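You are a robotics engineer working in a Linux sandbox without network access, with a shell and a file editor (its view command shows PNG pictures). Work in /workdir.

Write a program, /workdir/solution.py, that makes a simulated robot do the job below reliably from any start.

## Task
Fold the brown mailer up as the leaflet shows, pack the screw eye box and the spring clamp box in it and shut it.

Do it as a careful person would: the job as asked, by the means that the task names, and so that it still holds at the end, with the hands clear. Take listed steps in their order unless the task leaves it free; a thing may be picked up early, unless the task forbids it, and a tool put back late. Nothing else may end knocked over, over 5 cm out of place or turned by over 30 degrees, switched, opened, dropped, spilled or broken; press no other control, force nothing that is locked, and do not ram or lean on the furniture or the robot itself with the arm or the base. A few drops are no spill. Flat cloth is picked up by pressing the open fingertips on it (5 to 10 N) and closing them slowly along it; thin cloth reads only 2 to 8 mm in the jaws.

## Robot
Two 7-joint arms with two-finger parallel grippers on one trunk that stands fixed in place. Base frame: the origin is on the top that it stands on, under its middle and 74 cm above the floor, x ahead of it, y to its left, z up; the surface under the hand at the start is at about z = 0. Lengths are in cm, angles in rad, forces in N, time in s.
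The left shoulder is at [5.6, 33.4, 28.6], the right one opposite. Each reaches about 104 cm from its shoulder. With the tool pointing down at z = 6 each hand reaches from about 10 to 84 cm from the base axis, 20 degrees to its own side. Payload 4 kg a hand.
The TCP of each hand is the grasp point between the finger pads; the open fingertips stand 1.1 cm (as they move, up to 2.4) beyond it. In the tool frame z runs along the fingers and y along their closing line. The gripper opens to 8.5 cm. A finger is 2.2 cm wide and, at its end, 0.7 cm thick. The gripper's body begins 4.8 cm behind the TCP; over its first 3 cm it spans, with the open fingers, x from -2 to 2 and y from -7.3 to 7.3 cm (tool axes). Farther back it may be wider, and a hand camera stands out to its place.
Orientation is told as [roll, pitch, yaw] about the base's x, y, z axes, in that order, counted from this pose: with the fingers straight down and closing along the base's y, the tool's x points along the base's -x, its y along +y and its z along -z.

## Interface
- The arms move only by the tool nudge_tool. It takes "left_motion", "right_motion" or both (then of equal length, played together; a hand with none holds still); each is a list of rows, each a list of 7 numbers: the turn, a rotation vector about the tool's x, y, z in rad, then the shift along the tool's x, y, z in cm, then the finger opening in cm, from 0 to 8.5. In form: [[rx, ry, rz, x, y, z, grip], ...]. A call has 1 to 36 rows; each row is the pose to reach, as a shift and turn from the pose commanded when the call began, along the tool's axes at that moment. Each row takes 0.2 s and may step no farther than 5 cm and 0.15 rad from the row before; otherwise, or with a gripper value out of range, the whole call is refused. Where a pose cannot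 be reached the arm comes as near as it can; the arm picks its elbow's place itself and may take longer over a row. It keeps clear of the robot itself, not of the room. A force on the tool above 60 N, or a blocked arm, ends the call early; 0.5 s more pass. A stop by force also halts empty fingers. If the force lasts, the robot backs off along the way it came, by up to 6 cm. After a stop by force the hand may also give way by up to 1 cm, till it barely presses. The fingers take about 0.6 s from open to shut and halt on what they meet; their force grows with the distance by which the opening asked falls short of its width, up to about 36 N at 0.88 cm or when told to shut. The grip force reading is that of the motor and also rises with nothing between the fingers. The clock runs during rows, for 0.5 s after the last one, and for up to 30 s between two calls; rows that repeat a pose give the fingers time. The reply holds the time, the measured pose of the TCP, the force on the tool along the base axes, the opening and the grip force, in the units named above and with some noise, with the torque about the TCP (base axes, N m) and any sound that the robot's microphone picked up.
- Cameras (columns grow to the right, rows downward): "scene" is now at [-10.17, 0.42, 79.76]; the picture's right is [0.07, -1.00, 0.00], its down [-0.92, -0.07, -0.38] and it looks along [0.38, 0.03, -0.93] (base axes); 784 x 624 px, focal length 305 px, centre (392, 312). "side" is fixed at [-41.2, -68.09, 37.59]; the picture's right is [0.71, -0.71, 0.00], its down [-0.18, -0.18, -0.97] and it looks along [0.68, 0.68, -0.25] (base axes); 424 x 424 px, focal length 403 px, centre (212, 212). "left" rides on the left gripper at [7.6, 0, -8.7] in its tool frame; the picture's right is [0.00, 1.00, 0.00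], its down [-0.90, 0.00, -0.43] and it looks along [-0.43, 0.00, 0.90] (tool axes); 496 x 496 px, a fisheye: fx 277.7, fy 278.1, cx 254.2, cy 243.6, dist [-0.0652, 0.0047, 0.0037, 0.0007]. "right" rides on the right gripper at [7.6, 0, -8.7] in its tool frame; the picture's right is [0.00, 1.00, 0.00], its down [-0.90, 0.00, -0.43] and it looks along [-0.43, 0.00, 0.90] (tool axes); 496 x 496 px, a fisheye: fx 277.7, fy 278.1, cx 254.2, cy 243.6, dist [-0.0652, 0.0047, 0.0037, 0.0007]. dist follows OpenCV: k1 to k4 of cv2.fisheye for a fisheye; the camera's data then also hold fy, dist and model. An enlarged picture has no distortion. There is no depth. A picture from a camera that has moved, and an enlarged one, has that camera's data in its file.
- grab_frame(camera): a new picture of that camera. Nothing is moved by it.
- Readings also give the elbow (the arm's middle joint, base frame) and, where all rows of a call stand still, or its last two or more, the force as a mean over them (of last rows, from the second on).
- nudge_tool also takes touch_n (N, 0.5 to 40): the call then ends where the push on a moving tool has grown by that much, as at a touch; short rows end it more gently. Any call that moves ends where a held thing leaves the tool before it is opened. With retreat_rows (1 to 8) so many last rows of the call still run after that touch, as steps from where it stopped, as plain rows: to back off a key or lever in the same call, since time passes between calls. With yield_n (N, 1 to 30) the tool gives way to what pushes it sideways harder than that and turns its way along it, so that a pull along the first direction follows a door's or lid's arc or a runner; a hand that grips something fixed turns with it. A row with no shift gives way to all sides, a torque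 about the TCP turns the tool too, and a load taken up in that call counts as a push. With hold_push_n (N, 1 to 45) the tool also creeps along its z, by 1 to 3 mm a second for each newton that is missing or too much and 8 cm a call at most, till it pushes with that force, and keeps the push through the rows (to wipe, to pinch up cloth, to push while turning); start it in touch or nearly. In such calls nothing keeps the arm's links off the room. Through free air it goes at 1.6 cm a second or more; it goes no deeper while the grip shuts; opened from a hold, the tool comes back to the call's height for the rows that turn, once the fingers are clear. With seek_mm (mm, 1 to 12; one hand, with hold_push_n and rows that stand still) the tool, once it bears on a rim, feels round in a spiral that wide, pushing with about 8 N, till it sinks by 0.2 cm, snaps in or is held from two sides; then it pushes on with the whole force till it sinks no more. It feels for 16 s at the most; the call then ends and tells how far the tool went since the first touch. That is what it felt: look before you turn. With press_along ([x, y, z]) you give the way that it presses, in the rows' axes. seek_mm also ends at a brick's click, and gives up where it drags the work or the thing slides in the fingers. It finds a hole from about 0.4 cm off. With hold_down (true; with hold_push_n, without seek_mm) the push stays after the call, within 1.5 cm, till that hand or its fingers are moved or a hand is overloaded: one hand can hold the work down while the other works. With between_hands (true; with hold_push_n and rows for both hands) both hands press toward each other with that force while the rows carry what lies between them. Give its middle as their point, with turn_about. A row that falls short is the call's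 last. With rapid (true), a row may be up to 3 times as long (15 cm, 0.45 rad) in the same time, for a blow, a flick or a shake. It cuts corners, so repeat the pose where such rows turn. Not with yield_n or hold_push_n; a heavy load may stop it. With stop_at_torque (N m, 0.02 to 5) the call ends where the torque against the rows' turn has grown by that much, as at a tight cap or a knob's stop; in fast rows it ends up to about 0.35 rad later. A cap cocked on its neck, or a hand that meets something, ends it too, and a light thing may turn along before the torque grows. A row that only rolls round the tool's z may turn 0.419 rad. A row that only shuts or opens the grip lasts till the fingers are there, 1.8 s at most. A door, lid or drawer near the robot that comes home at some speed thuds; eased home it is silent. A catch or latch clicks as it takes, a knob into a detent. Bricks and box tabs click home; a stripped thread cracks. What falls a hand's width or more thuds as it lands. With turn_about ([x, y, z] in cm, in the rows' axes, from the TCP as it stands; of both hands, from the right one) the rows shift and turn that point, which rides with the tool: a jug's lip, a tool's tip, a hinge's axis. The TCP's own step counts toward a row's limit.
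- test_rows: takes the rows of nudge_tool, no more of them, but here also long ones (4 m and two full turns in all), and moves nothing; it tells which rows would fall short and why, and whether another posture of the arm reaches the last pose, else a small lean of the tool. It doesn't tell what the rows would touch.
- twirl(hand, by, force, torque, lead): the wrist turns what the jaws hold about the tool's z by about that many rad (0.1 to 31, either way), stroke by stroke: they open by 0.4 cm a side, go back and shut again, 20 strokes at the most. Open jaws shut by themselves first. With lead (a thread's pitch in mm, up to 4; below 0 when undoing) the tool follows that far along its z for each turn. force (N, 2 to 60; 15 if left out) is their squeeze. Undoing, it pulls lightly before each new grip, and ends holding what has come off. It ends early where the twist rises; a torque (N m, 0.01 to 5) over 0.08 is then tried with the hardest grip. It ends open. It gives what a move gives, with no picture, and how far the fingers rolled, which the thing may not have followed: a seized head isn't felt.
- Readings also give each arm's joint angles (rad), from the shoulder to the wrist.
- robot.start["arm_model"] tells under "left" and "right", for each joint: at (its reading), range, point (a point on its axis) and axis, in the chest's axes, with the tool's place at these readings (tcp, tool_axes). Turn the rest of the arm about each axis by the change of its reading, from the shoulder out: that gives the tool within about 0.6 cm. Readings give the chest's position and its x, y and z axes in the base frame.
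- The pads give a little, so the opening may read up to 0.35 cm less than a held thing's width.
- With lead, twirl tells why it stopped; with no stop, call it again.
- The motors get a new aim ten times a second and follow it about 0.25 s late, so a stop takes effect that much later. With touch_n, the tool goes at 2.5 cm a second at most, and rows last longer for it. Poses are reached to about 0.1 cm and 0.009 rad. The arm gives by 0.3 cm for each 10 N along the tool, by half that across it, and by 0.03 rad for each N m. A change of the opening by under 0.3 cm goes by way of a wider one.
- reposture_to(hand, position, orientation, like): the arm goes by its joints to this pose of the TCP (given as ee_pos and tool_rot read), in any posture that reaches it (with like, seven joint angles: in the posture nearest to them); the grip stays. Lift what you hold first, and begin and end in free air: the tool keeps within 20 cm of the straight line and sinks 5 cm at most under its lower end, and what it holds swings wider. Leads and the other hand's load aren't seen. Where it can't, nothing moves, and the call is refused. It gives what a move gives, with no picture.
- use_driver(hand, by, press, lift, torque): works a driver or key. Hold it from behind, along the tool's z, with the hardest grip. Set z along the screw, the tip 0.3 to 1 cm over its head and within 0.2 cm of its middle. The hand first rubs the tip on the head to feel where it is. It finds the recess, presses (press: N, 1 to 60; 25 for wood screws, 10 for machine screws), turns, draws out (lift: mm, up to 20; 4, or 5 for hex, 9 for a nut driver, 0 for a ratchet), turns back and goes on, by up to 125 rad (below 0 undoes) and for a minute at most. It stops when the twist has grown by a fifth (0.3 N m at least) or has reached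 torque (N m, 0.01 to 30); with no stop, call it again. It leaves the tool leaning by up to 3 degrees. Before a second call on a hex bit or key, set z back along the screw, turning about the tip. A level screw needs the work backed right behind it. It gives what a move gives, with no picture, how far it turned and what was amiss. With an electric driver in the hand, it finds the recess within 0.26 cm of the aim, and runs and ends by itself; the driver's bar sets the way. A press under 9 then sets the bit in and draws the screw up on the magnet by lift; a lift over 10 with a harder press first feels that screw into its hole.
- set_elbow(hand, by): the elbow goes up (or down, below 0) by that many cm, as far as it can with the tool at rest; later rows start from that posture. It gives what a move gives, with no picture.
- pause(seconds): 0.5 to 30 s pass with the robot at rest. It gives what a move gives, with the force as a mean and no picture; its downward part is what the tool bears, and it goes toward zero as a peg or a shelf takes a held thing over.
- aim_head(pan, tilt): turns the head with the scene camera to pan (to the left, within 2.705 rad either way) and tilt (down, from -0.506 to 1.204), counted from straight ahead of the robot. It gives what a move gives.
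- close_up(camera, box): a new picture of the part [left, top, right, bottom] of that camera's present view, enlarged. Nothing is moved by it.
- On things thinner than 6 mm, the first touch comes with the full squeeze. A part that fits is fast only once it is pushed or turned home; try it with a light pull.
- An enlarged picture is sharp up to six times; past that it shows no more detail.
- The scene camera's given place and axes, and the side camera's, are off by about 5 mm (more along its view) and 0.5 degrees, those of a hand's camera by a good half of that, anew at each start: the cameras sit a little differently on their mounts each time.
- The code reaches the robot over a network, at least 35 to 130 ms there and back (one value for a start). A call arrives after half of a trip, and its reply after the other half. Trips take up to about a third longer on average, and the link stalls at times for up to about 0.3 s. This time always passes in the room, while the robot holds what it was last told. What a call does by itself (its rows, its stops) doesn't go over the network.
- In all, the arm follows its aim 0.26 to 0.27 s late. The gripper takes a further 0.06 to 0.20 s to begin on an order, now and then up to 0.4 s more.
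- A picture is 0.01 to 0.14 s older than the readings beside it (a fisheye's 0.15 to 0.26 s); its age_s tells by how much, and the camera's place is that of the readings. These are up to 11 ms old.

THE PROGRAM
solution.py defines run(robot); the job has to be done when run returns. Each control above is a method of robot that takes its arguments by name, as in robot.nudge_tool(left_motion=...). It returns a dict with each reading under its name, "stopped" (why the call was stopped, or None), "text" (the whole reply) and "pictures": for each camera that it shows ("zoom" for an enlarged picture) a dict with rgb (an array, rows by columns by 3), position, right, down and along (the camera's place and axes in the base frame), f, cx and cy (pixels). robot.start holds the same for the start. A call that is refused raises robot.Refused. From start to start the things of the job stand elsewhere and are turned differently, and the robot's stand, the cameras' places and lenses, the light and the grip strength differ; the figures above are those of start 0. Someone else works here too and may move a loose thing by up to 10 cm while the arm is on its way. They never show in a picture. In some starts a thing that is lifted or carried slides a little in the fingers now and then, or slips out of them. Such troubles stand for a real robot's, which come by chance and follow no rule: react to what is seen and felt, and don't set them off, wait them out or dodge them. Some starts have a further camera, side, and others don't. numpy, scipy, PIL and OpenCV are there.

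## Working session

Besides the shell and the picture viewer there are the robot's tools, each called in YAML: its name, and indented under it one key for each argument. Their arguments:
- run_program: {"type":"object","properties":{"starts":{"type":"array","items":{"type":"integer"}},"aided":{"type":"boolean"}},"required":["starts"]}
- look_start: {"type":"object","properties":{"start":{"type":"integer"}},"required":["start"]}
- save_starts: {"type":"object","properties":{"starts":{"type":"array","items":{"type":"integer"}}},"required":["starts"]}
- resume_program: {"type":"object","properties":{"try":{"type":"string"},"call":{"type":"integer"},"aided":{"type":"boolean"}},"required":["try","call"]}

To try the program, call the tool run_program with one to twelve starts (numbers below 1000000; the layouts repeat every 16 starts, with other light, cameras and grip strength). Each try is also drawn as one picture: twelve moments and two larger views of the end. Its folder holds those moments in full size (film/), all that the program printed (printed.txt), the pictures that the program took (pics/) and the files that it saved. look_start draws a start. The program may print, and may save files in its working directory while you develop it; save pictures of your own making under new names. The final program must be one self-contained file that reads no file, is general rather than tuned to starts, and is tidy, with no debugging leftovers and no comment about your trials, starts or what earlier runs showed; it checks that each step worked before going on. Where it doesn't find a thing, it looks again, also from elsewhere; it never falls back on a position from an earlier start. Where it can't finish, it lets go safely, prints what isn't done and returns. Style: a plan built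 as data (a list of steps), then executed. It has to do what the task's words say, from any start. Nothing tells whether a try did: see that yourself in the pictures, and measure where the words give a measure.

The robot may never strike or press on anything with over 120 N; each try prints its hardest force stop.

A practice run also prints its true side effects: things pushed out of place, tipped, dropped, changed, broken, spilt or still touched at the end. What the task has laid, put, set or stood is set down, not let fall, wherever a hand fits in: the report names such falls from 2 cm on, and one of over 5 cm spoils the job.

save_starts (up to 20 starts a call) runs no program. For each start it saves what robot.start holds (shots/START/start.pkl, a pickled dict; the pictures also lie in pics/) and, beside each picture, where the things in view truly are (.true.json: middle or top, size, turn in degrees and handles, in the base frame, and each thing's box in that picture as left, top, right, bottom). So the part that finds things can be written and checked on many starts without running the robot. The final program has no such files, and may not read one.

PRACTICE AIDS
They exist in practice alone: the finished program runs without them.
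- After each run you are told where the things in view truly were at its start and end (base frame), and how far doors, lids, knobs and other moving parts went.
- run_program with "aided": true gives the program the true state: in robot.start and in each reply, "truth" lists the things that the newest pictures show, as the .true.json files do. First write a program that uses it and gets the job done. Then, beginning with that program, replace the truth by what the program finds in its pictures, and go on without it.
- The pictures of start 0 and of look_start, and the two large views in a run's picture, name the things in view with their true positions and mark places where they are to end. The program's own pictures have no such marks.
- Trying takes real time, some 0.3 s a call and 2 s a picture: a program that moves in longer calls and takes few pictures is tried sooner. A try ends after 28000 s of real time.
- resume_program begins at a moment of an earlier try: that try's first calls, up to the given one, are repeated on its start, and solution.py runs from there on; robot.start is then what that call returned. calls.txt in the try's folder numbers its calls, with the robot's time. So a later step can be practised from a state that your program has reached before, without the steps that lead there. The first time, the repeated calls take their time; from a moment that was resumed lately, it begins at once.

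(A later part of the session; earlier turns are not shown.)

```bash
cd /workdir && ls && wc -l src/*.py
```

```text
__pycache__
close050.py
dev.py
dr
dry.py
e1.py
ed.py
geo.py
gg.py
last
lg
lib.py
mk
off.py
old
pics
qq.py
rect0.py
runs
shots
solution.py
src
st.py
start0
t1.py
t2.py
t3.py
t4.py
t5.py
t6.py
tops.py
v
vw.py
  181 src/a_base.py
  274 src/b_vision.py
   91 src/c_arm.py
  351 src/d_stages.py
  242 src/e_planner.py
  184 src/f_motion.py
  288 src/g_job.py
 1611 total
```

resume_program:
  try: "060_start1"
  call: 284
  aided: true

```text
start 1: the program ran to its end; ended at 559 s after 38 calls; force stops 0; side effects: none; picture: runs/063_start1/film.png
truly, at the start (base frame, cm): brown mailer middle [22.4, -18.3, 0.2], turned 121.0 degrees; screw eye box middle [19.0, -56.7, 1.0], turned 118.0 degrees; brown mailer inside top [22.1, -18.5, 0.3], turned 121.0 degrees; spring clamp box middle [17.7, 12.7, 0.9], turned -158.0 degrees; brown mailer front wall middle [29.4, -14.1, 0.2], turned to 0.0 degrees (shut 90.0, open 0.0); brown mailer right front ear middle [23.3, -4.4, 0.2], turned to -0.0 degrees (shut 90.0, open 0.0); brown mailer left front ear middle [35.2, -23.8, 0.2], turned to -0.0 degrees (shut 90.0, open 0.0); brown mailer right outer wall middle [16.1, -8.0, 0.2], turned to -0.0 degrees (shut 90.0, open 0.0); brown mailer right wall top middle [14.5, -5.4, 0.2], turned to 0.0 degrees (shut 90.0, open 0.0); brown mailer right inner wall middle [12.9, -2.8, 0.2], turned to 0.0 degrees (shut 90.0, open 0.0); brown mailer left outer wall middle [28.7, -28.6, 0.2], turned to -0.0 degrees (shut 90.0, open 0.0); brown mailer left wall top middle [30.3, -31.3, 0.2], turned to 0.0 degrees (shut 90.0, open 0.0); brown mailer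 back wall middle [15.5, -22.6, 0.2], turned to -0.0 degrees (shut 90.0, open 0.0); brown mailer right back ear middle [9.7, -12.8, 0.2], turned to 0.0 degrees (shut 90.0, open 0.0); brown mailer left inner wall middle [31.9, -33.9, 0.2], turned to 0.0 degrees (shut 90.0, open 0.0); brown mailer left back ear middle [21.5, -32.2, 0.2], turned to 0.0 degrees (shut 90.0, open 0.0)
truly, at the end (base frame, cm): brown mailer middle [33.6, -8.8, 0.2], turned 79.0 degrees; screw eye box middle [32.6, -12.3, 1.3], turned 168.0 degrees; brown mailer inside top [33.2, -8.8, 0.3], turned 79.0 degrees; spring clamp box middle [33.8, -5.6, 1.2], turned 168.0 degrees; brown mailer tuck flap middle [32.2, -8.6, 17.9], turned to -4.2 degrees (shut 90.0, open 0.0); brown mailer lid middle [30.0, -8.1, 10.6], turned to 17.4 degrees (shut 90.0, open 0.0); brown mailer left lid wing middle [29.6, -17.7, 10.2], turned to 50.2 degrees (shut 90.0, open 0.0); brown mailer back wall middle [28.3, -7.8, 2.9], turned to 90.9 degrees (shut 90.0, open 0.0); brown mailer left wall top middle [31.8, -17.7, 5.6], turned to 95.0 degrees (shut 90.0, open 0.0); brown mailer right lid wing middle [33.3, 0.9, 10.2], turned to 48.6 degrees (shut 90.0, open 0.0); brown mailer front wall middle [38.9, -9.9, 2.9], turned to 89.9 degrees (shut 90.0, open 0.0); brown mailer right wall top middle [35.3, 0.0, 5.6], turned to 95.0 degrees (shut 90.0, open 0.0); brown mailer left inner wall middle [31.9, -17.4, 2.9], turned to 85.2 degrees (shut 90.0, open 0.0); brown mailer left outer wall middle [31.8, -18.0, 2.9], turned to 89.5 degrees (shut 90.0, open 0.0); brown mailer right inner wall middle [35.3, -0.4, 2.9], turned to 84.3 degrees (shut 90.0, open 0.0); brown mailer right outer wall middle [35.4, 0.3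, 2.9], turned to 89.5 degrees (shut 90.0, open 0.0)
truly, parts that move: brown mailer front wall turns from 90 (shut) to 0 (open) degrees: 0 at the start, 0 to 90 on the way, 89.9 at the end; brown mailer right front ear turns from 90 (shut) to 0 (open) degrees: -0 at the start, -0 to 89.5 on the way, 89.5 at the end; brown mailer left front ear turns from 90 (shut) to 0 (open) degrees: -0 at the start, -0 to -0 on the way, -0 at the end; brown mailer right outer wall turns from 90 (shut) to 0 (open) degrees: -0 at the start, -0 to 89.6 on the way, 89.5 at the end; brown mailer right wall top turns from 90 (shut) to 0 (open) degrees: 0 at the start, 0 to 95.9 on the way, 95 at the end; brown mailer right inner wall turns from 90 (shut) to 0 (open) degrees: 0 at the start, 0 to 97.4 on the way, 84.3 at the end; brown mailer left outer wall turns from 90 (shut) to 0 (open) degrees: -0 at the start, -0 to 89.6 on the way, 89.5 at the end; brown mailer left wall top turns from 90 (shut) to 0 (open) degrees: 0 at the start, 0 to 95.8 on the way, 95 at the end
```

```bash
cd /workdir && ./lg 1 45 220
```

```text
runs/063_start1
 seen/true LWT 90/80
#9 reach R[-11 5.4 17.6] g4.5 L[10.7 5.6 17.3] g4.5 BW=91 FW=90 LIW=99 LLW=6 LOW=90 LWT=80 RFE=90 RIW=97 ROW=90 RWT=82 TF=8 
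 seen/true LWT 90/80
#12 look err[-0 -0 0] 408/433,0.02
#13 R[-10.9 5.3 11.3] F[-5 1 0] g0.3 L[11 5.4 11.5] F[4 0 0] g0.3 LLW=-0 
#16 R[-8.3 -0.5 8.2] F[2 1 3] g0.3 L[8.1 -0.8 8.3] F[-3 -1 0] g0.3 LLW=89 L=40 RLW=90 
#17 L[-2 5.1 9.1] g8.5 RLW=87 
#18 L[-2 4.8 8.1] g8.5 
#19 R[-12.4 -5.7 16.4] g0.0 err[-0 0.7 -3] LLW=80 L=26 RLW=80 
#20 L[-1.6 6.2 6.6] F[1 2 4] g8.5 err[0.1 1.2 -5] TF=12 
#21 R[-0.7 -5.1 15.9] g0.0 err[0.1 1.2 -5] 
#22 R[-1 -7.5 8.8] g0.0 err[0.1 1.2 -5] 
#23 R[-0.9 -6.8 7.7] g0.0 err[0.1 1.2 -5] TF=24 
#24 R[-0.7 -4.4 7.7] g0.0 err[0.1 1.2 -5] TF=8 
#25 R[-0.8 -4.6 6.6] F[-3 -7 8] g0.0 err[0.1 1.3 -5] TF=23 
#26 L[-2 6.4 5.8] F[1 9 17] g8.6 err[0.1 1.3 -5] 
#27 R[-0.3 -0.2 9.2] F[0 -2 0] g0.0 err[-0.1 3.2 3] LLW=70 L=21 RLW=70 TF=-18 
#28 R[-0.7 -1.3 8] F[-4 -11 38] g0.0 err[-0.1 3.2 3] LIW=88 LWT=92 L=27 RIW=87 RWT=92 
#34 press R[-0.5 -2.6 7.9] F[0 -2 5] g0.0 err[-0.1 3.1 2] LLW=55 LWT=95 RIW=84 RLW=53 RWT=95 TF=-7 
#35 R[-0.5 -0.5 11.1] g0.0 L[-2.5 9.9 10.8] g8.5 err[-0.1 3.1 2] LLW=50 L=17 RLW=49 TF=-4 
 seen/true RLW 90/49 LLW 90/50
TROUBLE 38 shut the lid finish "shut the lid" did not take
#38 finish shut the lid 211/228,0.03
END 38 558.2 5 BW=91 FW=90 LIW=85 LLW=50 LOW=90 LWT=95 L=17 RFE=90 RIW=84 RLW=49 ROW=90 RWT=95 TF=-4
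```

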